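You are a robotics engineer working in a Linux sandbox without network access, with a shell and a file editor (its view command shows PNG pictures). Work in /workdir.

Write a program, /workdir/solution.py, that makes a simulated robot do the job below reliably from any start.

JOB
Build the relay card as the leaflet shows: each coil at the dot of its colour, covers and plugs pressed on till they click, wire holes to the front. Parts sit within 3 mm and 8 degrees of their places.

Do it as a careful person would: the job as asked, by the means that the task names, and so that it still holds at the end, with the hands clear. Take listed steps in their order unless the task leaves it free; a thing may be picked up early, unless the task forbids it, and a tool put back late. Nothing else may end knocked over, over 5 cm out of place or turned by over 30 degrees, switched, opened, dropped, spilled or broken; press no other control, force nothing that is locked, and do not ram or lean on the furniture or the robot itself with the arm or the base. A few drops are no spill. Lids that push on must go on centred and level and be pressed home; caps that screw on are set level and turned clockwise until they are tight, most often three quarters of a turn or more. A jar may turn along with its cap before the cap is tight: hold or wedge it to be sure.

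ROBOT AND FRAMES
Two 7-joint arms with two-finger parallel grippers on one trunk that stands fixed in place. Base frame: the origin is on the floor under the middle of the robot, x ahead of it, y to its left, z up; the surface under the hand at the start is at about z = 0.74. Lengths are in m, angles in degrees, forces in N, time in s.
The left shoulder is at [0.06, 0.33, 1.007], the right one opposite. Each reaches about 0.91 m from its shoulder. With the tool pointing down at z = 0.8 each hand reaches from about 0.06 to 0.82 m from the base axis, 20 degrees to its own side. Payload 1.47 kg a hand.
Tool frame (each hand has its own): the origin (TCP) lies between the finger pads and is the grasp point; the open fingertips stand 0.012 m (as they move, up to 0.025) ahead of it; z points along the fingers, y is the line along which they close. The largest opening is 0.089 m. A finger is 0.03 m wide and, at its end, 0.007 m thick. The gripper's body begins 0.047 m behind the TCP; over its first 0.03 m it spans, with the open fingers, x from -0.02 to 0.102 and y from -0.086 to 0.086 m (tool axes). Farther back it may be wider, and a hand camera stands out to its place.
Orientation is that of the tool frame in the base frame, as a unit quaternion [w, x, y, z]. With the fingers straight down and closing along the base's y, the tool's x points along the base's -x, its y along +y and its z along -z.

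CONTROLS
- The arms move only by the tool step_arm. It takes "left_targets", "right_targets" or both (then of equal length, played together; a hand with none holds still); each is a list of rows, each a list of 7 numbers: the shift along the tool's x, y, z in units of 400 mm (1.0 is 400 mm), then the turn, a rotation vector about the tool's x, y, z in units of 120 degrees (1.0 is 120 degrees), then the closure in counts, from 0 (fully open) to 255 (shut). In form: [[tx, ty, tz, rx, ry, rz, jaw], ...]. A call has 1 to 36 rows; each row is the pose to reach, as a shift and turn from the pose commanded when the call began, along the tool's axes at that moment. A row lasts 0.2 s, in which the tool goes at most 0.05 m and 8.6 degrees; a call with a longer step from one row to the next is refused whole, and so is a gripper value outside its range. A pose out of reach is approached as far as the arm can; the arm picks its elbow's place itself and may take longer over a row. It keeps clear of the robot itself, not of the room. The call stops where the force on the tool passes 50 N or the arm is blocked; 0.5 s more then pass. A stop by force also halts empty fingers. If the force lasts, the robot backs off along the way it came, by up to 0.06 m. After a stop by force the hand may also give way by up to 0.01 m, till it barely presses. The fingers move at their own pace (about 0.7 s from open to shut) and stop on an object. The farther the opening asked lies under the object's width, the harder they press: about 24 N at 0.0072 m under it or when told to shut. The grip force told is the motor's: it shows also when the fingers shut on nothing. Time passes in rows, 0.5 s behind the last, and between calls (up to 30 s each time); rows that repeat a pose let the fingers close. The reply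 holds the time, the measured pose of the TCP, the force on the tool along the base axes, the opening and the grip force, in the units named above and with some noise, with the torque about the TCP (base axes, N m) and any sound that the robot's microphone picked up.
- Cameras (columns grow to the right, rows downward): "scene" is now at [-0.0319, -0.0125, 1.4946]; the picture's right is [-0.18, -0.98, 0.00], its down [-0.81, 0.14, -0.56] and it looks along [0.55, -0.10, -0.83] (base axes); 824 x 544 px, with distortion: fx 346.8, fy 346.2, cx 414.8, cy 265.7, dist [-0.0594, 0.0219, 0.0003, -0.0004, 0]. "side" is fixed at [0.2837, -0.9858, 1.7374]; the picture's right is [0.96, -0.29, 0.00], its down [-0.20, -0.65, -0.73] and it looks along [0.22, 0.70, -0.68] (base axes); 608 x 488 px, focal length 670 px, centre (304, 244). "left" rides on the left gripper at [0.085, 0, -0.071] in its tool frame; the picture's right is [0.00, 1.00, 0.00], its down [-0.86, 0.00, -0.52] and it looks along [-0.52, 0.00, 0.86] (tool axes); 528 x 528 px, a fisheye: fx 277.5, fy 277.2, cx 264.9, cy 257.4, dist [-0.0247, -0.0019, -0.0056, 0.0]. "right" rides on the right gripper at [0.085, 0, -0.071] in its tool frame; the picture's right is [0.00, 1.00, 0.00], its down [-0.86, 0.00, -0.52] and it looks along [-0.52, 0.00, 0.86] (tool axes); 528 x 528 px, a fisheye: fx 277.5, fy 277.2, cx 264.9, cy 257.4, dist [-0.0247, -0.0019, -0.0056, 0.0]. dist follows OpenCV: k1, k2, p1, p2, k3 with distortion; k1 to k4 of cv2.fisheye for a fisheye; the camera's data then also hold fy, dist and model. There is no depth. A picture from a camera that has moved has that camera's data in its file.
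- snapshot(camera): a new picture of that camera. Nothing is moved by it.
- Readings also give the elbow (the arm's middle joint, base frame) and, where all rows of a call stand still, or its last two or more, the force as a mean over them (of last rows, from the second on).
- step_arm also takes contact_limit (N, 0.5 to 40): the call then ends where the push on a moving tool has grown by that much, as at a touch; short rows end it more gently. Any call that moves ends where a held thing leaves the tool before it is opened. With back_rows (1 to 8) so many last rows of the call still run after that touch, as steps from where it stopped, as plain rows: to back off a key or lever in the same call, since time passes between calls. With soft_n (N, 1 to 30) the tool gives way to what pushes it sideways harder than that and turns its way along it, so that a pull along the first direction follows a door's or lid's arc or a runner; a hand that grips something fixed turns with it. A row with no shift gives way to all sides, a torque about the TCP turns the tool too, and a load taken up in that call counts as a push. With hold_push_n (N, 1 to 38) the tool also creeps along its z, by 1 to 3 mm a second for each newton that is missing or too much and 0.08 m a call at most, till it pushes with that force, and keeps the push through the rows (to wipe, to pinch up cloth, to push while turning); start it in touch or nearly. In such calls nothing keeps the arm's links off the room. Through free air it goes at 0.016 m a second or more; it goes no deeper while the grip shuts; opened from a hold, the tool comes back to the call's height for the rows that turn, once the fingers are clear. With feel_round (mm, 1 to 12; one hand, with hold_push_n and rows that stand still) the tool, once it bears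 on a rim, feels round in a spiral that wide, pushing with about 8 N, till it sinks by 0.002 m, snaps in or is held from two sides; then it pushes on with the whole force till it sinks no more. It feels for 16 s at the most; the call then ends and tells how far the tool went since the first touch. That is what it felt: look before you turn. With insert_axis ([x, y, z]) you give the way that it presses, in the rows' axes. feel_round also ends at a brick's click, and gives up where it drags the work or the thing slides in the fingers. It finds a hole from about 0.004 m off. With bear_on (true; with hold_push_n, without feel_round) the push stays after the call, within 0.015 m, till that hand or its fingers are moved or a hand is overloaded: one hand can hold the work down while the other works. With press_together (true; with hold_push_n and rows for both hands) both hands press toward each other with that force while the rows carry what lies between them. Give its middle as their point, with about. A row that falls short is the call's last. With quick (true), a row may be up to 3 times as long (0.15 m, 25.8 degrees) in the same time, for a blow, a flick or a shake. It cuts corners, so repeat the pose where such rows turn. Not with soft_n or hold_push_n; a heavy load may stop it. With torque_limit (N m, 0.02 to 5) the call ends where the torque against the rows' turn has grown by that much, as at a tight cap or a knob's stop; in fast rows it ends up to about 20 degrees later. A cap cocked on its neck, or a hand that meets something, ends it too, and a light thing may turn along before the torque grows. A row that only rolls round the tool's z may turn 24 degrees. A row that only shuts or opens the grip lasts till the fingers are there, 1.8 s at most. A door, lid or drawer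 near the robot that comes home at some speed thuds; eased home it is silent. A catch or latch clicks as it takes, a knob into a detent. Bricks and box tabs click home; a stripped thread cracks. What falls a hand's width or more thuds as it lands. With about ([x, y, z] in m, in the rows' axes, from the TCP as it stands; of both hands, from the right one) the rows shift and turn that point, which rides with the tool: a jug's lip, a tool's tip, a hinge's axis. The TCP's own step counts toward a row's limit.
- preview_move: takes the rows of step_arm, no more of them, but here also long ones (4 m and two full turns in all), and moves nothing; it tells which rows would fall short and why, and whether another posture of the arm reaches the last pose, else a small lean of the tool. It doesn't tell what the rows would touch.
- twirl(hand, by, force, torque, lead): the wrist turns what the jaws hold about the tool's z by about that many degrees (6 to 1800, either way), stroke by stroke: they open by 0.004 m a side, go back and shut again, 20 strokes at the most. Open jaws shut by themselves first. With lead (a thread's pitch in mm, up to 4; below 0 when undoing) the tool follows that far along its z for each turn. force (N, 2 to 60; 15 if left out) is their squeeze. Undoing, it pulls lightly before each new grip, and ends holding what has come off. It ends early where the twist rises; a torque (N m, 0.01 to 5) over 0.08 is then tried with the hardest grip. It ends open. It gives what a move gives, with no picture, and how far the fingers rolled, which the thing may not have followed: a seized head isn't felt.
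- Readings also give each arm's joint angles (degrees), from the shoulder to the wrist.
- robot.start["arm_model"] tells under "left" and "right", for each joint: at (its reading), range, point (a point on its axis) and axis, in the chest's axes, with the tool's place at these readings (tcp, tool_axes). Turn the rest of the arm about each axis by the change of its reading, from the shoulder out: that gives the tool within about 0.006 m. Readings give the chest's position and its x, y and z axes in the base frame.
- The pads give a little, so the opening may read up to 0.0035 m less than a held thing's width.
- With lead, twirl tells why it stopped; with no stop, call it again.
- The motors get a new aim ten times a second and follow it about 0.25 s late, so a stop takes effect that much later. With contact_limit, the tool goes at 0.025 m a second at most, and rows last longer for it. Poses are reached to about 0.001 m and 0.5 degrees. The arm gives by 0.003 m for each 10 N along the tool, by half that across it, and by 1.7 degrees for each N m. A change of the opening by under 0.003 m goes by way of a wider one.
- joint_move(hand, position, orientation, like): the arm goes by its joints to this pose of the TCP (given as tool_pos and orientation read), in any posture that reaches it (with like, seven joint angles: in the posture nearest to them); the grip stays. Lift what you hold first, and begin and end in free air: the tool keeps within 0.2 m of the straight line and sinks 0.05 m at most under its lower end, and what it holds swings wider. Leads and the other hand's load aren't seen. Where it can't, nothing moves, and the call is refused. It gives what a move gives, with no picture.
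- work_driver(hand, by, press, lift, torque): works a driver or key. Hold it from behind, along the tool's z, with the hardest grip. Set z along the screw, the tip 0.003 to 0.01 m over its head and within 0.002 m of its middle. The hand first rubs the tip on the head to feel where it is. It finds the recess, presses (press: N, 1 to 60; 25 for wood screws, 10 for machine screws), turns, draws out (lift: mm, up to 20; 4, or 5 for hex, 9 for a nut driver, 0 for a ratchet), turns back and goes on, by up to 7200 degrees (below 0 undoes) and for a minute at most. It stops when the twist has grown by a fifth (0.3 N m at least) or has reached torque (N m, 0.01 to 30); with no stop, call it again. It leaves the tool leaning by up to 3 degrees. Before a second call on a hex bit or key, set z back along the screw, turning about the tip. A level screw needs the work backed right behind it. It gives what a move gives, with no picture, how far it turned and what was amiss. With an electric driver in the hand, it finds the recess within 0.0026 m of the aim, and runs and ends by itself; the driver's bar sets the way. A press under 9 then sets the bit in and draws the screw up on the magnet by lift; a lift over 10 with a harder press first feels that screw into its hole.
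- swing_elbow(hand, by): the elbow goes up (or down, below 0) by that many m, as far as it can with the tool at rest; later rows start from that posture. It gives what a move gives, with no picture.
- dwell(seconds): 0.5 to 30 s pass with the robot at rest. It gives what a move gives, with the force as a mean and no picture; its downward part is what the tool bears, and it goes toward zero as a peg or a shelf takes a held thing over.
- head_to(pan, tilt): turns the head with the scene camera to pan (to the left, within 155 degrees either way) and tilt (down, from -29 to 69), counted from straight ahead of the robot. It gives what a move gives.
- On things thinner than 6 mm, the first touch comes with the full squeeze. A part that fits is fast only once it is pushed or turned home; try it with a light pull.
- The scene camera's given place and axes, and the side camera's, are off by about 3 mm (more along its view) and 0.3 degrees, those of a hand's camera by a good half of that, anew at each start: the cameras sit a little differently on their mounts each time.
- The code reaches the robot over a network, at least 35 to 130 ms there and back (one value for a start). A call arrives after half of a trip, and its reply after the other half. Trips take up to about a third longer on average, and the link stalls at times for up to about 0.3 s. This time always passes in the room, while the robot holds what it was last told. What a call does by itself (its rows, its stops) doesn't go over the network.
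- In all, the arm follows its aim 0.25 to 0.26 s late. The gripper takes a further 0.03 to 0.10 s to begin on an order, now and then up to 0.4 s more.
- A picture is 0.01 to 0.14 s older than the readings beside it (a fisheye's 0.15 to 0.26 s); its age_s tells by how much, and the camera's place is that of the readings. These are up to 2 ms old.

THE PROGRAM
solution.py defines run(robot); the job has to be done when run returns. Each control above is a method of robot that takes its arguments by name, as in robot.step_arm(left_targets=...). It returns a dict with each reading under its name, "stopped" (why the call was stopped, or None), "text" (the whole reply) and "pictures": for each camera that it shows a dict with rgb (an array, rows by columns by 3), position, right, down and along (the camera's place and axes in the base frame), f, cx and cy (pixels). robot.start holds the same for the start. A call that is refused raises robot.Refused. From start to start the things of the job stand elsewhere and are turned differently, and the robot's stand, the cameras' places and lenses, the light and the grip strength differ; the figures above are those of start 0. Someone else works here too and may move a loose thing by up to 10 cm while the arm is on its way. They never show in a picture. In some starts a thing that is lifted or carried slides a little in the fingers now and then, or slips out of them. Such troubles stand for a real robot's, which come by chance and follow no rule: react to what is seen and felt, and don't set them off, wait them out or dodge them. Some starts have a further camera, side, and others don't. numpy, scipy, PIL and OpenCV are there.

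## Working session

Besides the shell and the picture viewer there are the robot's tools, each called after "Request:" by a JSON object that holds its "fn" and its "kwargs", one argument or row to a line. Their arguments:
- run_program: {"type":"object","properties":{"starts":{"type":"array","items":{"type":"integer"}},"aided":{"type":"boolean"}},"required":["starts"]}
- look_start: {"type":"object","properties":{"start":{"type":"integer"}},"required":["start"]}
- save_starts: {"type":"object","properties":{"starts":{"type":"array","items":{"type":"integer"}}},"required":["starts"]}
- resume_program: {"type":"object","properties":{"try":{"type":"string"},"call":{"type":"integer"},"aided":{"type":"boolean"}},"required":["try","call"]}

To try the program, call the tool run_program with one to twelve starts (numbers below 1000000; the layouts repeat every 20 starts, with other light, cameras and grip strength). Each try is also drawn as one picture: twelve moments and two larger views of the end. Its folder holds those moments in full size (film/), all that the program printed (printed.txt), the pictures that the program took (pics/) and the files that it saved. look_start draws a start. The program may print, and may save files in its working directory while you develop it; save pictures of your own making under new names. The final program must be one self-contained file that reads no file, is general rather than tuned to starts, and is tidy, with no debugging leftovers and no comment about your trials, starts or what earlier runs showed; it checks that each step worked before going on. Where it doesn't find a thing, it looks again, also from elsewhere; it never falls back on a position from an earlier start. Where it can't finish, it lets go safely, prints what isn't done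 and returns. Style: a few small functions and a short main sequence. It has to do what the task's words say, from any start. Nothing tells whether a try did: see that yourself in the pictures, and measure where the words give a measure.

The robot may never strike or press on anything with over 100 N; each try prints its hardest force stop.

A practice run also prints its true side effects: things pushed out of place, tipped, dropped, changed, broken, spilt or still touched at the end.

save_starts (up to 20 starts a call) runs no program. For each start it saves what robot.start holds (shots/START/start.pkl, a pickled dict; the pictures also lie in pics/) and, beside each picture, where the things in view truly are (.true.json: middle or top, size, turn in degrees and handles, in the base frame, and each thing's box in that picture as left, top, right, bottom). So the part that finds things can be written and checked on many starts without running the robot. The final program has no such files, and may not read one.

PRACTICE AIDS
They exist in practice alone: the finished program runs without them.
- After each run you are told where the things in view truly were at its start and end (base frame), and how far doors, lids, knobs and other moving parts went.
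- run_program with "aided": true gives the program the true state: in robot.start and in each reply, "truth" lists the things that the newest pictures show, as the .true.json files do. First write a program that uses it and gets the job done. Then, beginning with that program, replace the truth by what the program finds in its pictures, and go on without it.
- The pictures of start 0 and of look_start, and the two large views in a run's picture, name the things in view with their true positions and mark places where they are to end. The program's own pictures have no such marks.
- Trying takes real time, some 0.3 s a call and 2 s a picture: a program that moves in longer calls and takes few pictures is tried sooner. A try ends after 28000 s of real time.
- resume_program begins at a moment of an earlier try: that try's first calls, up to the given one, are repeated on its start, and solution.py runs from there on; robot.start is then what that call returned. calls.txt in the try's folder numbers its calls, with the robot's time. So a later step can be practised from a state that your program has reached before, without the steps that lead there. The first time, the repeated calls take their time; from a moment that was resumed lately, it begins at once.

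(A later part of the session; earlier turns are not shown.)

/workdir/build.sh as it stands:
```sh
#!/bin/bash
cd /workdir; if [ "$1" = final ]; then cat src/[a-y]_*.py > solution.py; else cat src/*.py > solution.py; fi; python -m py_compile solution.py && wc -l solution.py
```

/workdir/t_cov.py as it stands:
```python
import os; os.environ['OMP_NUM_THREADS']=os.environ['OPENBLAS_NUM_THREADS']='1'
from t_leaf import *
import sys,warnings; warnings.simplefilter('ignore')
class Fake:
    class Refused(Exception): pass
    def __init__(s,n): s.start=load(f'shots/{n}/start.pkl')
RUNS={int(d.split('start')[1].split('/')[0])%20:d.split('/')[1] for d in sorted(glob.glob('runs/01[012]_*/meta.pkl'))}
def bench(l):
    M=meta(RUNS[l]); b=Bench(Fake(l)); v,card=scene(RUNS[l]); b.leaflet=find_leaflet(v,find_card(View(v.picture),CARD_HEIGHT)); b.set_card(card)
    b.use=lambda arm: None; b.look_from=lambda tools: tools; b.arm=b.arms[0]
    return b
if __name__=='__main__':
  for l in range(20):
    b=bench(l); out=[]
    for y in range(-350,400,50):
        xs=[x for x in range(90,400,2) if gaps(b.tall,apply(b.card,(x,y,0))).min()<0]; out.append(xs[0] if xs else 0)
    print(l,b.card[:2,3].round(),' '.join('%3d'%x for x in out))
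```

Request:
{"fn": "run_program", "kwargs": {
  "starts": [121,123,125,126,127,129,131,132,133,135,136,138],
  "aided": true
}}

```text
start 121: the program ran to its end; ended at 2871 s after 1177 calls; force stops 0; side effects: none; picture: runs/015_start121/film.png
truly, at the start (base frame, m): white coil middle [0.595, 0.23, 0.758], turned -90.0 degrees; relay armature middle [0.563, 0.368, 0.746], turned 104.0 degrees; purple coil middle [0.595, 0.285, 0.758], turned -90.0 degrees; relay armature middle [0.406, 0.046, 0.755], turned -8.0 degrees; purple coil middle [0.54, 0.23, 0.758], turned -90.0 degrees; relay armature middle [0.627, 0.179, 0.755], turned 33.0 degrees; white coil middle [0.54, 0.285, 0.758], turned -90.0 degrees; relay armature middle [0.341, 0.261, 0.746], turned 100.0 degrees; clear relay cover middle [0.59, -0.16, 0.77], turned -90.0 degrees; green terminal plug middle [0.41, -0.03, 0.761], turned -90.0 degrees; clear relay cover middle [0.59, -0.23, 0.77], turned -90.0 degrees; green terminal plug middle [0.41, -0.08, 0.761], turned -90.0 degrees; clear relay cover middle [0.51, -0.16, 0.77], turned -90.0 degrees; green terminal plug middle [0.391, -0.112, 0.761], turned -172.0 degrees; clear relay cover middle [0.51, -0.23, 0.77], turned -90.0 degrees; green terminal plug middle [0.395, -0.149, 0.756], turned -169.0 degrees
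truly, at the end (base frame, m): white coil middle [0.554, 0.12, 0.769], turned -90.0 degrees; relay armature middle [0.56, 0.12, 0.787], turned -90.0 degrees; purple coil middle [0.554, 0.0, 0.769], turned 90.0 degrees; relay armature middle [0.561, -0.06, 0.787], turned -90.0 degrees; purple coil middle [0.554, 0.06, 0.769], turned -90.0 degrees; relay armature middle [0.561, 0.0, 0.787], turned -90.0 degrees; white coil middle [0.554, -0.06, 0.769], turned -90.0 degrees; relay armature middle [0.561, 0.06, 0.787], turned -90.0 degrees; clear relay cover middle [0.59, -0.16, 0.77], turned -90.0 degrees; green terminal plug middle [0.41, -0.03, 0.761], turned -90.0 degrees; clear relay cover middle [0.59, -0.23, 0.77], turned -90.0 degrees; green terminal plug middle [0.41, -0.08, 0.761], turned -90.0 degrees; clear relay cover middle [0.559, 0.12, 0.777], turned -90.0 degrees; green terminal plug middle [0.391, -0.112, 0.761], turned -172.0 degrees; clear relay cover middle [0.51, -0.026, 0.778], turned 77.0 degrees; green terminal plug middle [0.395, -0.149, 0.756], turned -169.0 degrees
134 Setback: STRESS drop purple coil.
434 Setback: the purple coil isn't in its seat.
635 Setback: STRESS drop armature.
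761 Setback: stopped (left hand): the held thing left the tool; the commanded pose is now the measured one.
914 Setback: no armature is in sight.
1065 Setback: STRESS drop cover.
1177 Traceback (most recent call last):
  File "solution.py", line 1336, in run
    try: _run(_Robot(robot))
         ~~~~^^^^^^^^^^^^^^^
  File "solution.py", line 1246, in run
    build(bench)
    ~~~~~^^^^^^^
  File "solution.py", line 1236, in build
    fill(bench, bench.empty_seats()[0])
    ~~~~^^^^^^^^^^^^^^^^^^^^^^^^^^^^^^^
  File "solution.py", line 1359, in fill
    if _D['n'] > 1150: raise _Cap('cap')
                       ^^^^^^^^^^^^^^^^^
<run_path>._Cap: cap

start 123: the program ran to its end; ended at 1641 s after 765 calls; force stops 0; side effects: none; picture: runs/015_start123/film.png
truly, at the start (base frame, m): white coil middle [0.545, 0.23, 0.758], turned -90.0 degrees; relay armature middle [0.319, 0.064, 0.755], turned -35.0 degrees; purple coil middle [0.545, 0.285, 0.758], turned -90.0 degrees; relay armature middle [0.608, 0.318, 0.746], turned -31.0 degrees; purple coil middle [0.49, 0.23, 0.758], turned -90.0 degrees; relay armature middle [0.318, -0.056, 0.755], turned -160.0 degrees; white coil middle [0.49, 0.285, 0.758], turned -90.0 degrees; relay armature middle [0.318, 0.343, 0.751], turned -71.0 degrees; clear relay cover middle [0.54, -0.16, 0.77], turned -90.0 degrees; green terminal plug middle [0.36, -0.03, 0.761], turned -90.0 degrees; clear relay cover middle [0.54, -0.23, 0.77], turned -90.0 degrees; green terminal plug middle [0.36, -0.08, 0.761], turned -90.0 degrees; clear relay cover middle [0.46, -0.16, 0.77], turned -90.0 degrees; green terminal plug middle [0.36, -0.13, 0.761], turned -90.0 degrees; clear relay cover middle [0.46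, -0.23, 0.77], turned -90.0 degrees; green terminal plug middle [0.36, -0.18, 0.761], turned -90.0 degrees
truly, at the end (base frame, m): white coil middle [0.504, 0.12, 0.769], turned -90.0 degrees; relay armature middle [0.319, 0.064, 0.755], turned -35.0 degrees; purple coil middle [0.504, 0.0, 0.769], turned -90.0 degrees; relay armature middle [0.608, 0.318, 0.746], turned -31.0 degrees; purple coil middle [0.504, 0.06, 0.769], turned 90.0 degrees; relay armature middle [0.318, -0.056, 0.755], turned -160.0 degrees; white coil middle [0.51, 0.15, 0.764], turned -180.0 degrees; relay armature middle [0.318, 0.343, 0.751], turned -71.0 degrees; clear relay cover middle [0.54, -0.16, 0.77], turned -90.0 degrees; green terminal plug middle [0.36, -0.03, 0.761], turned -90.0 degrees; clear relay cover middle [0.54, -0.23, 0.77], turned -90.0 degrees; green terminal plug middle [0.36, -0.08, 0.761], turned -90.0 degrees; clear relay cover middle [0.46, -0.16, 0.77], turned -90.0 degrees; green terminal plug middle [0.36, -0.13, 0.761], turned -90.0 degrees; clear relay cover middle [0.46, -0.23, 0.77], turned -90.0 degrees; green terminal plug middle [0.36, -0.18, 0.761], turned -90.0 degrees
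104 Setback: STRESS drop white coil.
256 Setback: no white coil is in sight.
337 Setback: no white coil is in sight.
412 Setback: no white coil is in sight.
481 Setback: no white coil is in sight.
550 Setback: no white coil is in sight.
625 Setback: no white coil is in sight.
694 Setback: no white coil is in sight.
763 Setback: no white coil is in sight.
765 Not done (relays counted from the left): white coil 4, armature 1, armature 2, armature 3, armature 4, cover 1, cover 2, cover 3, cover 4, plug 1, plug 2, plug 3, plug 4

start 125: the program ran to its end; ended at 2260 s after 1068 calls; force stops 1, the hardest at 55 N; side effects: none; picture: runs/015_start125/film.png
truly, at the start (base frame, m): white coil middle [0.545, 0.18, 0.758], turned -90.0 degrees; relay armature middle [0.379, 0.295, 0.746], turned 106.0 degrees; purple coil middle [0.545, 0.235, 0.758], turned -90.0 degrees; relay armature middle [0.335, 0.104, 0.755], turned -41.0 degrees; purple coil middle [0.49, 0.18, 0.758], turned -90.0 degrees; relay armature middle [0.3, -0.101, 0.752], turned -43.0 degrees; white coil middle [0.49, 0.235, 0.758], turned -90.0 degrees; relay armature middle [0.333, 0.225, 0.755], turned 118.0 degrees; clear relay cover middle [0.54, -0.21, 0.77], turned -90.0 degrees; green terminal plug middle [0.36, -0.08, 0.761], turned -90.0 degrees; clear relay cover middle [0.54, -0.28, 0.77], turned -90.0 degrees; green terminal plug middle [0.367, -0.148, 0.761], turned -90.0 degrees; clear relay cover middle [0.443, -0.193, 0.77], turned -56.0 degrees; green terminal plug middle [0.36, -0.18, 0.761], turned -90.0 degrees; clear relay cover middle [0.46, -0.28, 0.77], turned -90.0 degrees; green terminal plug middle [0.36, -0.23, 0.761], turned -90.0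 degrees
truly, at the end (base frame, m): white coil middle [0.504, 0.07, 0.769], turned -91.0 degrees; relay armature middle [0.51, -0.05, 0.787], turned -89.0 degrees; purple coil middle [0.504, -0.05, 0.769], turned 90.0 degrees; relay armature middle [0.51, 0.071, 0.787], turned -91.0 degrees; purple coil middle [0.504, 0.01, 0.769], turned -90.0 degrees; relay armature middle [0.51, -0.11, 0.787], turned -90.0 degrees; white coil middle [0.504, -0.11, 0.769], turned 90.0 degrees; relay armature middle [0.511, 0.01, 0.787], turned -90.0 degrees; clear relay cover middle [0.509, -0.05, 0.777], turned 90.0 degrees; green terminal plug middle [0.45, -0.049, 0.765], turned -90.0 degrees; clear relay cover middle [0.509, 0.01, 0.777], turned -90.0 degrees; green terminal plug middle [0.45, 0.01, 0.765], turned -90.0 degrees; clear relay cover middle [0.509, 0.07, 0.777], turned 90.0 degrees; green terminal plug middle [0.45, -0.11, 0.764], turned -90.0 degrees; clear relay cover middle [0.509, -0.11, 0.777], turned -90.0 degrees; green terminal plug middle [0.45, 0.071, 0.765], turned -90.0 degrees
133 Setback: STRESS drop purple coil.
311 Setback: STRESS drop armature.
535 Setback: STRESS drop cover.
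540 Setback: stopped (right hand): the held thing left the tool; the commanded pose is now the measured one.
545 Setback: stopped (right hand): the force on the tool passed its limit at 55 N (the readings are from after the stop); the commanded pose is now the measured one.
930 Setback: STRESS drop plug.
1068 The card is built.

start 126: the program ran to its end; ended at 3089 s after 1133 calls; force stops 0; side effects: none; picture: runs/015_start126/film.png
truly, at the start (base frame, m): white coil middle [0.595, 0.23, 0.758], turned -90.0 degrees; relay armature middle [0.644, 0.241, 0.754], turned 130.0 degrees; purple coil middle [0.595, 0.285, 0.758], turned -90.0 degrees; relay armature middle [0.522, 0.359, 0.746], turned -35.0 degrees; purple coil middle [0.54, 0.23, 0.758], turned -90.0 degrees; relay armature middle [0.463, 0.266, 0.755], turned 0.0 degrees; white coil middle [0.54, 0.285, 0.758], turned -90.0 degrees; relay armature middle [0.452, 0.218, 0.76], turned 163.0 degrees; clear relay cover middle [0.59, -0.16, 0.77], turned -90.0 degrees; green terminal plug middle [0.393, -0.038, 0.761], turned -40.0 degrees; clear relay cover middle [0.573, -0.22, 0.77], turned 101.0 degrees; green terminal plug middle [0.41, -0.08, 0.761], turned -90.0 degrees; clear relay cover middle [0.51, -0.16, 0.77], turned -90.0 degrees; green terminal plug middle [0.41, -0.13, 0.761], turned -90.0 degrees; clear relay cover middle [0.51, -0.23, 0.77], turned -90.0 degrees; green terminal plug middle [0.41, -0.18, 0.761], turned -90.0 degrees
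truly, at the end (base frame, m): white coil middle [0.554, 0.12, 0.769], turned 90.0 degrees; relay armature middle [0.56, 0.0, 0.787], turned -89.0 degrees; purple coil middle [0.554, 0.06, 0.769], turned -90.0 degrees; relay armature middle [0.56, 0.119, 0.787], turned -90.0 degrees; purple coil middle [0.554, -0.001, 0.769], turned 90.0 degrees; relay armature middle [0.555, 0.025, 0.764], turned -10.0 degrees; white coil middle [0.554, -0.06, 0.769], turned -90.0 degrees; relay armature middle [0.561, 0.059, 0.787], turned -90.0 degrees; clear relay cover middle [0.574, -0.134, 0.77], turned -93.0 degrees; green terminal plug middle [0.393, -0.038, 0.761], turned -40.0 degrees; clear relay cover middle [0.573, -0.22, 0.77], turned 100.0 degrees; green terminal plug middle [0.41, -0.08, 0.761], turned -90.0 degrees; clear relay cover middle [0.51, -0.16, 0.77], turned -90.0 degrees; green terminal plug middle [0.41, -0.13, 0.761], turned -90.0 degrees; clear relay cover middle [0.51, -0.23, 0.77], turned -90.0 degrees; green terminal plug middle [0.41, -0.18, 0.761], turned -90.0 degrees
188 Setback: STRESS drop white coil.
370 Setback: STRESS drop armature.
502 Setback: no armature is in sight.
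589 Setback: there is no room to grip the armature.
682 Setback: there is no room to grip the armature.
787 Setback: there is no room to grip the armature.
876 Setback: there is no room to grip the armature.
957 Setback: there is no room to grip the armature.
1050 Setback: there is no room to grip the armature.
1131 Setback: no armature is in sight.
1133 Not done (relays counted from the left): armature 4, cover 1, cover 2, cover 3, cover 4, plug 1, plug 2, plug 3, plug 4

start 127: the program ran to its end; ended at 2990 s after 1230 calls; force stops 0; side effects: none; picture: runs/015_start127/film.png
truly, at the start (base frame, m): white coil middle [0.495, 0.18, 0.758], turned -90.0 degrees; relay armature middle [0.314, 0.003, 0.755], turned -82.0 degrees; purple coil middle [0.495, 0.235, 0.758], turned -90.0 degrees; relay armature middle [0.273, 0.122, 0.755], turned 168.0 degrees; purple coil middle [0.44, 0.18, 0.758], turned -90.0 degrees; relay armature middle [0.281, 0.311, 0.746], turned -51.0 degrees; white coil middle [0.44, 0.235, 0.758], turned -90.0 degrees; relay armature middle [0.261, -0.112, 0.755], turned 135.0 degrees; clear relay cover middle [0.49, -0.21, 0.77], turned -90.0 degrees; green terminal plug middle [0.31, -0.08, 0.761], turned -90.0 degrees; clear relay cover middle [0.49, -0.28, 0.77], turned -90.0 degrees; green terminal plug middle [0.324, -0.103, 0.756], turned -162.0 degrees; clear relay cover middle [0.41, -0.21, 0.77], turned -90.0 degrees; green terminal plug middle [0.31, -0.18, 0.761], turned -90.0 degrees; clear relay cover middle [0.41, -0.28, 0.77], turned -90.0 degrees; green terminal plug middle [0.31, -0.23, 0.761], turned -90.0 degrees
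truly, at the end (base frame, m): white coil middle [0.365, 0.14, 0.777], turned 90.0 degrees; relay armature middle [0.373, 0.079, 0.795], turned -86.0 degrees; purple coil middle [0.366, 0.08, 0.778], turned -89.0 degrees; relay armature middle [0.372, 0.021, 0.795], turned -89.0 degrees; purple coil middle [0.366, 0.02, 0.778], turned -89.0 degrees; relay armature middle [0.374, -0.04, 0.795], turned -90.0 degrees; white coil middle [0.367, -0.04, 0.778], turned -90.0 degrees; relay armature middle [0.371, 0.14, 0.795], turned -89.0 degrees; clear relay cover middle [0.371, 0.02, 0.785], turned -90.0 degrees; green terminal plug middle [0.304, -0.009, 0.772], turned -90.0 degrees; clear relay cover middle [0.371, 0.08, 0.785], turned -90.0 degrees; green terminal plug middle [0.351, -0.11, 0.756], turned 89.0 degrees; clear relay cover middle [0.37, 0.14, 0.785], turned 90.0 degrees; green terminal plug middle [0.311, 0.14, 0.773], turned -90.0 degrees; clear relay cover middle [0.372, -0.04, 0.786], turned -90.0 degrees; green terminal plug middle [0.312, 0.079, 0.773], turned -90.0 degrees
181 Setback: STRESS drop white coil.
298 Setback: STRESS drop armature.
513 Setback: STRESS drop cover.
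947 Setback: STRESS drop plug.
1229 Setback: the plug isn't in its seat.
1230 Traceback (most recent call last):
  File "solution.py", line 1336, in run
    try: _run(_Robot(robot))
         ~~~~^^^^^^^^^^^^^^^
  File "solution.py", line 1246, in run
    build(bench)
    ~~~~~^^^^^^^
  File "solution.py", line 1236, in build
    fill(bench, bench.empty_seats()[0])
    ~~~~^^^^^^^^^^^^^^^^^^^^^^^^^^^^^^^
  File "solution.py", line 1359, in fill
    if _D['n'] > 1150: raise _Cap('cap')
                       ^^^^^^^^^^^^^^^^^
<run_path>._Cap: cap

start 129: the program ran to its end; ended at 2220 s after 975 calls; force stops 0; side effects: none; picture: runs/015_start129/film.png
truly, at the start (base frame, m): white coil middle [0.545, 0.18, 0.758], turned -90.0 degrees; relay armature middle [0.293, -0.027, 0.751], turned 36.0 degrees; purple coil middle [0.545, 0.235, 0.758], turned -90.0 degrees; relay armature middle [0.432, 0.173, 0.755], turned 145.0 degrees; purple coil middle [0.49, 0.18, 0.758], turned -90.0 degrees; relay armature middle [0.367, 0.318, 0.746], turned -115.0 degrees; white coil middle [0.47, 0.236, 0.758], turned 152.0 degrees; relay armature middle [0.358, 0.241, 0.761], turned -56.0 degrees; clear relay cover middle [0.54, -0.21, 0.77], turned -90.0 degrees; green terminal plug middle [0.36, -0.08, 0.761], turned -90.0 degrees; clear relay cover middle [0.54, -0.29, 0.77], turned -21.0 degrees; green terminal plug middle [0.36, -0.13, 0.761], turned -90.0 degrees; clear relay cover middle [0.46, -0.21, 0.77], turned -90.0 degrees; green terminal plug middle [0.36, -0.18, 0.761], turned -90.0 degrees; clear relay cover middle [0.46, -0.28, 0.77], turned -90.0 degrees; green terminal plug middle [0.332, -0.224, 0.756], turned -73.0 degrees
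truly, at the end (base frame, m): white coil middle [0.504, -0.109, 0.769], turned -90.0 degrees; relay armature middle [0.51, -0.05, 0.787], turned -90.0 degrees; purple coil middle [0.504, -0.05, 0.769], turned -89.0 degrees; relay armature middle [0.511, -0.11, 0.787], turned -90.0 degrees; purple coil middle [0.504, 0.011, 0.769], turned 91.0 degrees; relay armature middle [0.51, 0.07, 0.787], turned -90.0 degrees; white coil middle [0.504, 0.07, 0.769], turned 90.0 degrees; relay armature middle [0.511, 0.01, 0.787], turned -90.0 degrees; clear relay cover middle [0.509, -0.11, 0.777], turned 90.0 degrees; green terminal plug middle [0.45, 0.071, 0.765], turned -90.0 degrees; clear relay cover middle [0.509, -0.05, 0.777], turned -90.0 degrees; green terminal plug middle [0.45, 0.011, 0.765], turned -91.0 degrees; clear relay cover middle [0.509, 0.07, 0.777], turned -90.0 degrees; green terminal plug middle [0.45, -0.11, 0.765], turned -90.0 degrees; clear relay cover middle [0.509, 0.01, 0.777], turned 90.0 degrees; green terminal plug middle [0.45, -0.05, 0.765], turned -90.0 degrees
157 Setback: STRESS drop purple coil.
332 Setback: STRESS drop armature.
654 Setback: STRESS drop cover.
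773 Setback: STRESS drop plug.
975 The card is built.

start 131: the program ran to its end; ended at 2341 s after 1158 calls; force stops 0; side effects: none; picture: runs/015_start131/film.png
truly, at the start (base frame, m): white coil middle [0.595, 0.18, 0.758], turned -90.0 degrees; relay armature middle [0.344, -0.082, 0.752], turned -62.0 degrees; purple coil middle [0.595, 0.235, 0.758], turned -90.0 degrees; relay armature middle [0.387, 0.028, 0.755], turned 57.0 degrees; purple coil middle [0.54, 0.18, 0.758], turned -90.0 degrees; relay armature middle [0.549, 0.333, 0.746], turned 101.0 degrees; white coil middle [0.527, 0.251, 0.758], turned 124.0 degrees; relay armature middle [0.451, 0.206, 0.755], turned -79.0 degrees; clear relay cover middle [0.59, -0.21, 0.77], turned -90.0 degrees; green terminal plug middle [0.41, -0.08, 0.761], turned -90.0 degrees; clear relay cover middle [0.59, -0.28, 0.77], turned -90.0 degrees; green terminal plug middle [0.41, -0.13, 0.761], turned -90.0 degrees; clear relay cover middle [0.51, -0.21, 0.77], turned -90.0 degrees; green terminal plug middle [0.41, -0.18, 0.761], turned -90.0 degrees; clear relay cover middle [0.521, -0.267, 0.77], turned -69.0 degrees; green terminal plug middle [0.41, -0.23, 0.761], turned -90.0 degrees
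truly, at the end (base frame, m): white coil middle [0.555, -0.11, 0.769], turned 90.0 degrees; relay armature middle [0.561, -0.11, 0.787], turned -90.0 degrees; purple coil middle [0.554, 0.01, 0.769], turned 90.0 degrees; relay armature middle [0.561, 0.07, 0.787], turned -90.0 degrees; purple coil middle [0.554, -0.05, 0.769], turned 90.0 degrees; relay armature middle [0.561, 0.009, 0.787], turned -87.0 degrees; white coil middle [0.554, 0.07, 0.769], turned 90.0 degrees; relay armature middle [0.561, -0.049, 0.787], turned -91.0 degrees; clear relay cover middle [0.559, -0.05, 0.777], turned 90.0 degrees; green terminal plug middle [0.5, -0.05, 0.765], turned -90.0 degrees; clear relay cover middle [0.559, 0.07, 0.777], turned -90.0 degrees; green terminal plug middle [0.501, -0.11, 0.765], turned -90.0 degrees; clear relay cover middle [0.559, -0.11, 0.777], turned -90.0 degrees; green terminal plug middle [0.5, 0.07, 0.765], turned -90.0 degrees; clear relay cover middle [0.559, 0.01, 0.777], turned 90.0 degrees; green terminal plug middle [0.5, 0.01, 0.765], turned -91.0 degrees
173 Setback: STRESS drop white coil.
292 Setback: something is in the way to the armature.
339 Setback: something is in the way to the armature.
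416 Setback: STRESS drop armature.
487 Setback: something is in the way to the armature.
615 Setback: STRESS drop cover.
771 Setback: the cover is no longer where it was.
995 Setback: STRESS drop plug.
1158 The card is built.

start 132: the program ran to its end; ended at 1468 s after 666 calls; force stops 0; side effects: none; picture: runs/015_start132/film.png
truly, at the start (base frame, m): white coil middle [0.495, 0.08, 0.758], turned -90.0 degrees; relay armature middle [0.226, 0.094, 0.746], turned 90.0 degrees; purple coil middle [0.495, 0.135, 0.758], turned -90.0 degrees; relay armature middle [0.357, 0.191, 0.751], turned 85.0 degrees; purple coil middle [0.424, 0.067, 0.758], turned -152.0 degrees; relay armature middle [0.554, 0.185, 0.75], turned -7.0 degrees; white coil middle [0.44, 0.135, 0.758], turned -90.0 degrees; relay armature middle [0.229, -0.057, 0.746], turned 68.0 degrees; clear relay cover middle [0.49, -0.31, 0.77], turned -90.0 degrees; green terminal plug middle [0.31, -0.18, 0.761], turned -90.0 degrees; clear relay cover middle [0.49, -0.38, 0.77], turned -90.0 degrees; green terminal plug middle [0.31, -0.23, 0.761], turned -90.0 degrees; clear relay cover middle [0.426, -0.3, 0.77], turned -62.0 degrees; green terminal plug middle [0.31, -0.28, 0.761], turned -90.0 degrees; clear relay cover middle [0.41, -0.38, 0.77], turned -90.0 degrees; green terminal plug middle [0.31, -0.33, 0.761], turned -90.0 degrees
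truly, at the end (base frame, m): white coil middle [0.495, 0.08, 0.758], turned -90.0 degrees; relay armature middle [0.226, 0.094, 0.746], turned 90.0 degrees; purple coil middle [0.453, -0.09, 0.769], turned -90.0 degrees; relay armature middle [0.357, 0.191, 0.751], turned 85.0 degrees; purple coil middle [0.422, -0.026, 0.764], turned -99.0 degrees; relay armature middle [0.554, 0.185, 0.75], turned -7.0 degrees; white coil middle [0.454, -0.03, 0.769], turned 88.0 degrees; relay armature middle [0.229, -0.057, 0.746], turned 68.0 degrees; clear relay cover middle [0.49, -0.31, 0.77], turned -90.0 degrees; green terminal plug middle [0.31, -0.18, 0.761], turned -90.0 degrees; clear relay cover middle [0.49, -0.38, 0.77], turned -90.0 degrees; green terminal plug middle [0.31, -0.23, 0.761], turned -90.0 degrees; clear relay cover middle [0.426, -0.3, 0.77], turned -62.0 degrees; green terminal plug middle [0.31, -0.28, 0.761], turned -90.0 degrees; clear relay cover middle [0.41, -0.38, 0.77], turned -90.0 degrees; green terminal plug middle [0.31, -0.33, 0.761], turned -90.0 degrees
151 Setback: STRESS drop purple coil.
226 Setback: no purple coil is in sight.
301 Setback: no purple coil is in sight.
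376 Setback: no purple coil is in sight.
445 Setback: no purple coil is in sight.
514 Setback: no purple coil is in sight.
589 Setback: no purple coil is in sight.
664 Setback: no purple coil is in sight.
666 Not done (relays counted from the left): purple coil 3, white coil 4, armature 1, armature 2, armature 3, armature 4, cover 1, cover 2, cover 3, cover 4, plug 1, plug 2, plug 3, plug 4

start 133: the program ran to its end; ended at 3159 s after 1348 calls; force stops 0; side effects: none; picture: runs/015_start133/film.png
truly, at the start (base frame, m): white coil middle [0.495, 0.18, 0.758], turned -90.0 degrees; relay armature middle [0.555, 0.243, 0.751], turned -19.0 degrees; purple coil middle [0.495, 0.235, 0.758], turned -90.0 degrees; relay armature middle [0.348, 0.024, 0.755], turned -163.0 degrees; purple coil middle [0.44, 0.18, 0.758], turned -90.0 degrees; relay armature middle [0.527, 0.299, 0.746], turned 104.0 degrees; white coil middle [0.425, 0.22, 0.758], turned -14.0 degrees; relay armature middle [0.269, -0.01, 0.755], turned -54.0 degrees; clear relay cover middle [0.49, -0.21, 0.77], turned -90.0 degrees; green terminal plug middle [0.31, -0.08, 0.761], turned -90.0 degrees; clear relay cover middle [0.49, -0.28, 0.77], turned -90.0 degrees; green terminal plug middle [0.31, -0.13, 0.761], turned -90.0 degrees; clear relay cover middle [0.41, -0.21, 0.77], turned -90.0 degrees; green terminal plug middle [0.329, -0.199, 0.761], turned 175.0 degrees; clear relay cover middle [0.41, -0.28, 0.77], turned -90.0 degrees; green terminal plug middle [0.31, -0.23, 0.761], turned -90.0 degrees
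truly, at the end (base frame, m): white coil middle [0.443, -0.11, 0.773], turned -91.0 degrees; relay armature middle [0.452, 0.011, 0.79], turned -90.0 degrees; purple coil middle [0.444, -0.05, 0.773], turned -91.0 degrees; relay armature middle [0.292, 0.031, 0.755], turned -90.0 degrees; purple coil middle [0.444, 0.01, 0.773], turned -91.0 degrees; relay armature middle [0.453, 0.069, 0.79], turned -89.0 degrees; white coil middle [0.445, 0.07, 0.773], turned 89.0 degrees; relay armature middle [0.35, -0.049, 0.755], turned -90.0 degrees; clear relay cover middle [0.49, -0.21, 0.77], turned -90.0 degrees; green terminal plug middle [0.31, -0.08, 0.761], turned -90.0 degrees; clear relay cover middle [0.49, -0.28, 0.77], turned -90.0 degrees; green terminal plug middle [0.31, -0.13, 0.761], turned -90.0 degrees; clear relay cover middle [0.45, 0.07, 0.78], turned -90.0 degrees; green terminal plug middle [0.329, -0.199, 0.761], turned 175.0 degrees; clear relay cover middle [0.413, -0.073, 0.781], turned 104.0 degrees; green terminal plug middle [0.31, -0.23, 0.761], turned -90.0 degrees
151 Setback: STRESS drop purple coil.
377 Setback: stopped (left hand): the held thing left the tool; the commanded pose is now the measured one.
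536 Setback: something is in the way to the armature.
753 Setback: STRESS drop cover.
846 Setback: the cover is no longer where it was.
1261 Setback: the armature isn't in its seat.
1348 Traceback (most recent call last):
  File "solution.py", line 1336, in run
    try: _run(_Robot(robot))
         ~~~~^^^^^^^^^^^^^^^
  File "solution.py", line 1246, in run
    build(bench)
    ~~~~~^^^^^^^
  File "solution.py", line 1236, in build
    fill(bench, bench.empty_seats()[0])
    ~~~~^^^^^^^^^^^^^^^^^^^^^^^^^^^^^^^
  File "solution.py", line 1359, in fill
    if _D['n'] > 1150: raise _Cap('cap')
                       ^^^^^^^^^^^^^^^^^
<run_path>._Cap: cap

start 135: the program ran to its end; ended at 2676 s after 1143 calls; force stops 0; side effects: none; picture: runs/015_start135/film.png
truly, at the start (base frame, m): white coil middle [0.545, 0.18, 0.758], turned -90.0 degrees; relay armature middle [0.306, 0.238, 0.754], turned -62.0 degrees; purple coil middle [0.545, 0.235, 0.758], turned -90.0 degrees; relay armature middle [0.358, 0.066, 0.761], turned 109.0 degrees; purple coil middle [0.49, 0.18, 0.758], turned -90.0 degrees; relay armature middle [0.276, 0.101, 0.746], turned -93.0 degrees; white coil middle [0.493, 0.253, 0.758], turned -7.0 degrees; relay armature middle [0.544, 0.332, 0.746], turned 170.0 degrees; clear relay cover middle [0.54, -0.21, 0.77], turned -90.0 degrees; green terminal plug middle [0.36, -0.08, 0.761], turned -90.0 degrees; clear relay cover middle [0.54, -0.28, 0.77], turned -90.0 degrees; green terminal plug middle [0.354, -0.148, 0.761], turned 76.0 degrees; clear relay cover middle [0.46, -0.21, 0.77], turned -90.0 degrees; green terminal plug middle [0.36, -0.18, 0.761], turned -90.0 degrees; clear relay cover middle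 [0.449, -0.293, 0.77], turned -47.0 degrees; green terminal plug middle [0.36, -0.23, 0.761], turned -90.0 degrees
truly, at the end (base frame, m): white coil middle [0.504, -0.11, 0.769], turned -90.0 degrees; relay armature middle [0.511, -0.11, 0.787], turned -89.0 degrees; purple coil middle [0.504, -0.05, 0.769], turned 89.0 degrees; relay armature middle [0.511, -0.05, 0.787], turned -90.0 degrees; purple coil middle [0.504, 0.01, 0.769], turned -90.0 degrees; relay armature middle [0.51, 0.07, 0.787], turned -90.0 degrees; white coil middle [0.504, 0.07, 0.769], turned 90.0 degrees; relay armature middle [0.511, 0.01, 0.787], turned -90.0 degrees; clear relay cover middle [0.509, -0.11, 0.777], turned 90.0 degrees; green terminal plug middle [0.36, -0.08, 0.761], turned -90.0 degrees; clear relay cover middle [0.509, 0.01, 0.777], turned 90.0 degrees; green terminal plug middle [0.45, 0.07, 0.765], turned -90.0 degrees; clear relay cover middle [0.509, 0.07, 0.777], turned -90.0 degrees; green terminal plug middle [0.45, 0.01, 0.765], turned -91.0 degrees; clear relay cover middle [0.509, -0.05, 0.777], turned 90.0 degrees; green terminal plug middle [0.473, -0.097, 0.759], turned 9.0 degrees
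128 Setback: STRESS drop purple coil.
321 Setback: STRESS drop armature.
512 Setback: STRESS drop cover.
581 Setback: no cover is in sight.
815 Setback: the cover is no longer where it was.
936 Setback: STRESS drop plug.
973 Setback: there is no room to grip the plug.
986 Setback: there is no room to grip the plug.
999 Setback: there is no room to grip the plug.
1018 Setback: there is no room to grip the plug.
1061 Setback: there is no room to grip the plug.
1104 Setback: there is no room to grip the plug.
1141 Setback: there is no room to grip the plug.
1143 Not done (relays counted from the left): plug 3, plug 4

start 136: the program ran to its end; ended at 2613 s after 1238 calls; force stops 0; side effects: none; picture: runs/015_start136/film.png
truly, at the start (base frame, m): white coil middle [0.601, 0.214, 0.758], turned -149.0 degrees; relay armature middle [0.343, 0.085, 0.746], turned -1.0 degrees; purple coil middle [0.595, 0.285, 0.758], turned -90.0 degrees; relay armature middle [0.678, 0.298, 0.746], turned -49.0 degrees; purple coil middle [0.54, 0.23, 0.758], turned -90.0 degrees; relay armature middle [0.392, 0.35, 0.746], turned 123.0 degrees; white coil middle [0.54, 0.285, 0.758], turned -90.0 degrees; relay armature middle [0.371, 0.202, 0.755], turned -13.0 degrees; clear relay cover middle [0.59, -0.16, 0.77], turned -90.0 degrees; green terminal plug middle [0.423, -0.011, 0.761], turned -58.0 degrees; clear relay cover middle [0.597, -0.241, 0.77], turned 106.0 degrees; green terminal plug middle [0.41, -0.08, 0.761], turned -90.0 degrees; clear relay cover middle [0.51, -0.16, 0.77], turned -90.0 degrees; green terminal plug middle [0.41, -0.13, 0.761], turned -90.0 degrees; clear relay cover middle [0.519, -0.238, 0.77], turned 11.0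 degrees; green terminal plug middle [0.41, -0.18, 0.761], turned -90.0 degrees
truly, at the end (base frame, m): white coil middle [0.554, -0.06, 0.769], turned 90.0 degrees; relay armature middle [0.56, -0.059, 0.787], turned -91.0 degrees; purple coil middle [0.554, 0.06, 0.769], turned -90.0 degrees; relay armature middle [0.561, 0.12, 0.787], turned -90.0 degrees; purple coil middle [0.554, 0.0, 0.769], turned 90.0 degrees; relay armature middle [0.561, 0.0, 0.787], turned -90.0 degrees; white coil middle [0.554, 0.12, 0.769], turned -90.0 degrees; relay armature middle [0.56, 0.06, 0.787], turned -90.0 degrees; clear relay cover middle [0.559, -0.06, 0.777], turned -90.0 degrees; green terminal plug middle [0.5, 0.0, 0.765], turned -90.0 degrees; clear relay cover middle [0.559, 0.0, 0.777], turned -90.0 degrees; green terminal plug middle [0.5, 0.06, 0.765], turned -91.0 degrees; clear relay cover middle [0.559, 0.12, 0.777], turned -90.0 degrees; green terminal plug middle [0.5, 0.12, 0.765], turned -90.0 degrees; clear relay cover middle [0.559, 0.06, 0.777], turned -91.0 degrees; green terminal plug middle [0.419, 0.01, 0.756], turned -73.0 degrees
163 Setback: STRESS drop purple coil.
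244 Setback: no purple coil is in sight.
319 Setback: no purple coil is in sight.
597 Setback: the purple coil isn't in its seat.
728 Setback: STRESS drop armature.
906 Setback: STRESS drop cover.
1169 Setback: STRESS drop plug.
1238 Traceback (most recent call last):
  File "solution.py", line 1336, in run
    try: _run(_Robot(robot))
         ~~~~^^^^^^^^^^^^^^^
  File "solution.py", line 1246, in run
    build(bench)
    ~~~~~^^^^^^^
  File "solution.py", line 1236, in build
    fill(bench, bench.empty_seats()[0])
    ~~~~^^^^^^^^^^^^^^^^^^^^^^^^^^^^^^^
  File "solution.py", line 1359, in fill
    if _D['n'] > 1150: raise _Cap('cap')
                       ^^^^^^^^^^^^^^^^^
<run_path>._Cap: cap

start 138: the program ran to its end; ended at 1654 s after 736 calls; force stops 0; side effects: none; picture: runs/015_start138/film.png
truly, at the start (base frame, m): white coil middle [0.495, 0.28, 0.758], turned -90.0 degrees; relay armature middle [0.251, 0.334, 0.753], turned 105.0 degrees; purple coil middle [0.495, 0.335, 0.758], turned -90.0 degrees; relay armature middle [0.284, 0.291, 0.755], turned 85.0 degrees; purple coil middle [0.44, 0.28, 0.758], turned -90.0 degrees; relay armature middle [0.356, -0.025, 0.755], turned 21.0 degrees; white coil middle [0.44, 0.335, 0.758], turned -90.0 degrees; relay armature middle [0.312, 0.095, 0.755], turned -20.0 degrees; clear relay cover middle [0.474, -0.101, 0.77], turned 0.0 degrees; green terminal plug middle [0.31, 0.02, 0.761], turned -90.0 degrees; clear relay cover middle [0.49, -0.18, 0.77], turned -90.0 degrees; green terminal plug middle [0.31, -0.03, 0.761], turned -90.0 degrees; clear relay cover middle [0.41, -0.11, 0.77], turned -90.0 degrees; green terminal plug middle [0.299, -0.063, 0.761],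 turned 114.0 degrees; clear relay cover middle [0.41, -0.18, 0.77], turned -90.0 degrees; green terminal plug middle [0.31, -0.13, 0.761], turned -90.0 degrees
truly, at the end (base frame, m): white coil middle [0.47, 0.081, 0.767], turned 69.0 degrees; relay armature middle [0.251, 0.334, 0.752], turned 105.0 degrees; purple coil middle [0.454, 0.11, 0.769], turned -90.0 degrees; relay armature middle [0.284, 0.291, 0.755], turned 85.0 degrees; purple coil middle [0.454, 0.05, 0.769], turned -91.0 degrees; relay armature middle [0.356, -0.025, 0.755], turned 21.0 degrees; white coil middle [0.454, 0.17, 0.769], turned -90.0 degrees; relay armature middle [0.312, 0.095, 0.755], turned -20.0 degrees; clear relay cover middle [0.474, -0.101, 0.77], turned 0.0 degrees; green terminal plug middle [0.31, 0.02, 0.761], turned -90.0 degrees; clear relay cover middle [0.49, -0.18, 0.77], turned -90.0 degrees; green terminal plug middle [0.31, -0.03, 0.761], turned -90.0 degrees; clear relay cover middle [0.41, -0.11, 0.77], turned -90.0 degrees; green terminal plug middle [0.299, -0.063, 0.761], turned 114.0 degrees; clear relay cover middle [0.41, -0.18, 0.77], turned -90.0 degrees; green terminal plug middle [0.31, -0.13, 0.761], turned -90.0 degrees
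191 Setback: STRESS drop white coil.
272 Setback: no white coil is in sight.
347 Setback: no white coil is in sight.
422 Setback: no white coil is in sight.
503 Setback: no white coil is in sight.
584 Setback: no white coil is in sight.
665 Setback: no white coil is in sight.
734 Setback: no white coil is in sight.
736 Not done (relays counted from the left): white coil 4, armature 1, armature 2, armature 3, armature 4, cover 1, cover 2, cover 3, cover 4, plug 1, plug 2, plug 3, plug 4
```

```bash
cd /workdir && ./build.sh && for s in 123 132 138; do echo == $s; grep -E "^> update|^PRINT" runs/015_start$s/log.txt | sed -n '/STRESS/,$p' | sed -E 's/(armature|cover|plug)\([^)]*\)[0-9.]+ ?//g' | cut -c1-220 | head -16; done; cat t_lie2.py
```

```text
1339 solution.py
== 123
PRINT Setback: STRESS drop white coil.
> update [v108 v111 v114 v117 v120 v123 v126 v129] [purple coil(-0.7 200.4 -3.7|179.5 -0.0 0.0)1.07 white coil(54.6 200.5 -3.9|179.2 0.0 0.0)0.96 purple coil(54.7 255.6 -4.1|-178.7 0.0 0.0)0.96] n 15 cpu32.2
> update [v134 v137 v140 v143 v146 v149 v152 v155] [] n 15 cpu38.4
> update [v158 v161] [] n 15 cpu2.0
> update [v164 v167] [] n 15 cpu1.0
> update [v170 v173] [] n 15 cpu1.4
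> update [v178 v181] [white coil(54.3 200.3 -2.8|0.1 0.0 -0.0)1.08 purple coil(-0.9 200.2 -2.7|-1.0 -0.0 0.0)1.06 purple coil(54.3 255.3 -3.0|-179.7 0.0 0.0)1.02] n 15 cpu9.5
> update [v207 v210] [purple coil(-0.9 200.4 -3.2|179.3 0.0 0.0)1.05 purple coil(54.2 255.4 -3.1|-179.8 -0.0 -0.0)1.03] n 15 cpu15.7
> update [v230 v233] [purple coil(54.1 255.4 -3.0|-0.4 -0.0 -0.0)1.05] n 15 cpu9.6
PRINT Setback: no white coil is in sight.
> update [v272 v275 v278 v281 v284 v287 v290 v293] [] n 15 cpu36.1
> update [v298 v301 v304 v307 v310 v313 v316 v319] [] n 15 cpu75.2
> update [v322 v325] [] n 15 cpu6.2
> update [v328 v331] [] n 15 cpu11.4
> update [v334 v337] [] n 15 cpu7.8
PRINT Setback: no white coil is in sight.
== 132
PRINT Setback: STRESS drop purple coil.
> update [v161 v164 v167 v170 v173 v176 v179 v182] [white coil(55.5 200.7 -2.7|-179.7 0.0 0.0)0.87] n 15 cpu29.6
> update [v187 v190 v193 v196 v199 v202 v205 v208] [] n 15 cpu45.1
> update [v211 v214] [] n 15 cpu14.5
> update [v217 v220] [] n 15 cpu15.4
> update [v223 v226] [] n 15 cpu13.0
PRINT Setback: no purple coil is in sight.
> update [v236 v239 v242 v245 v248 v251 v254 v257] [] n 15 cpu40.2
> update [v262 v265 v268 v271 v274 v277 v280 v283] [white coil(55.2 200.5 -2.1|-179.4 0.0 -0.0)0.97 purple coil(-27.5 95.3 13.7|170.5 -90.0 0.0)0.58] n 16 cpu69.7
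> update [v286 v289] [] n 15 cpu17.4
> update [v292 v295] [] n 15 cpu8.6
> update [v298 v301] [] n 15 cpu7.0
PRINT Setback: no purple coil is in sight.
> update [v311 v314 v317 v320 v323 v326 v329 v332] [white coil(54.6 200.4 -1.6|179.7 -0.0 0.0)0.84] n 15 cpu53.3
> update [v337 v340 v343 v346 v349 v352 v355 v358] [] n 15 cpu57.3
> update [v361 v364] [] n 15 cpu10.6
== 138
PRINT Setback: STRESS drop white coil.
> update [v207 v210 v213 v216 v219 v222 v225 v228] [] n 15 cpu42.5
> update [v233 v236 v239 v242 v245 v248 v251 v254] [] n 15 cpu96.0
> update [v257 v260] [] n 16 cpu13.1
> update [v263 v266] [] n 16 cpu22.6
> update [v269 v272] [] n 16 cpu16.9
PRINT Setback: no white coil is in sight.
> update [v282 v285 v288 v291 v294 v297 v300 v303] [] n 15 cpu111.2
> update [v308 v311 v314 v317 v320 v323 v326 v329] [] n 15 cpu47.1
> update [v332 v335] [] n 15 cpu15.5
> update [v338 v341] [] n 15 cpu19.6
> update [v344 v347] [] n 15 cpu7.8
PRINT Setback: no white coil is in sight.
> update [v357 v360 v363 v366 v369 v372 v375 v378] [] n 15 cpu53.4
> update [v383 v386 v389 v392 v395 v398 v401 v404] [] n 15 cpu82.6
> update [v407 v410] [] n 15 cpu7.9
"""re-run recorded updates whose area holds a toppled part; only guesses near it"""
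from t_cov import *
import lib; cv2.setNumThreads(1)
for run in sys.argv[1:]:
    M=meta(run); last={}; cnt={}
    for e in M['events']:
        if e[0]!='update': continue
        ms=[M['meta'][n] for n in e[1]]; card=ms[0]['card']; seated=[Part(KIND[k],T) for k,T in ms[-1]['seated']]
        tr=list({(t['name'],tuple(np.round(t['centre'],2))):t for m in ms for t in m['truth'] or []}.values()); V=None
        for t in tr:
            P=np.array(t['centre'])*1000; q=apply(inv(card),P); k=[k for k in KINDS if t['name'].endswith(k.name)][0]
            if t['tilt']<50 or (k.two_way and t['tilt']>172) or not all(lo+12<u<hi-12 for u,(lo,hi) in zip(q,e[2])): continue
            key=(k.name,tuple((P/15).round()),round(t['tilt'],-1)); cnt[key]=cnt.get(key,0)+1
            if cnt[key]>(8 if k is not PLUG and k is not COVER else 3): continue
            V=V or [view(run,n) for n in e[1]]
            area=[(u-30,u+30) for u in q[:2]]
            G=[g for c in CUES+[ARMATURE_UNDERSIDE] if c.kind is k for g in guesses_by(c,V,card,area) if norm((g.middle-P)[:2])<22]; ng=len(G)
            if key in last: G.append(last[key])
            F=[p for p in find_parts(V,card,G,seated,k) if norm(p.middle-P)<20]; s='MISS'
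            if F:
                r=compare(F[0],[t]); last[key]=F[0]
                s='%.2f '%F[0].score+('WRONG' if not r else 'e%.1f tilt%d'%(norm(r[1]),min(abs(r[3]),abs(180-2*t['tilt']-r[3]) if k.two_way else 999)))
            else: last.pop(key,None)
            print(run,e[1][0],len(V),k.name,q.round(),t['tilt'],'g',ng,s,flush=True)
```

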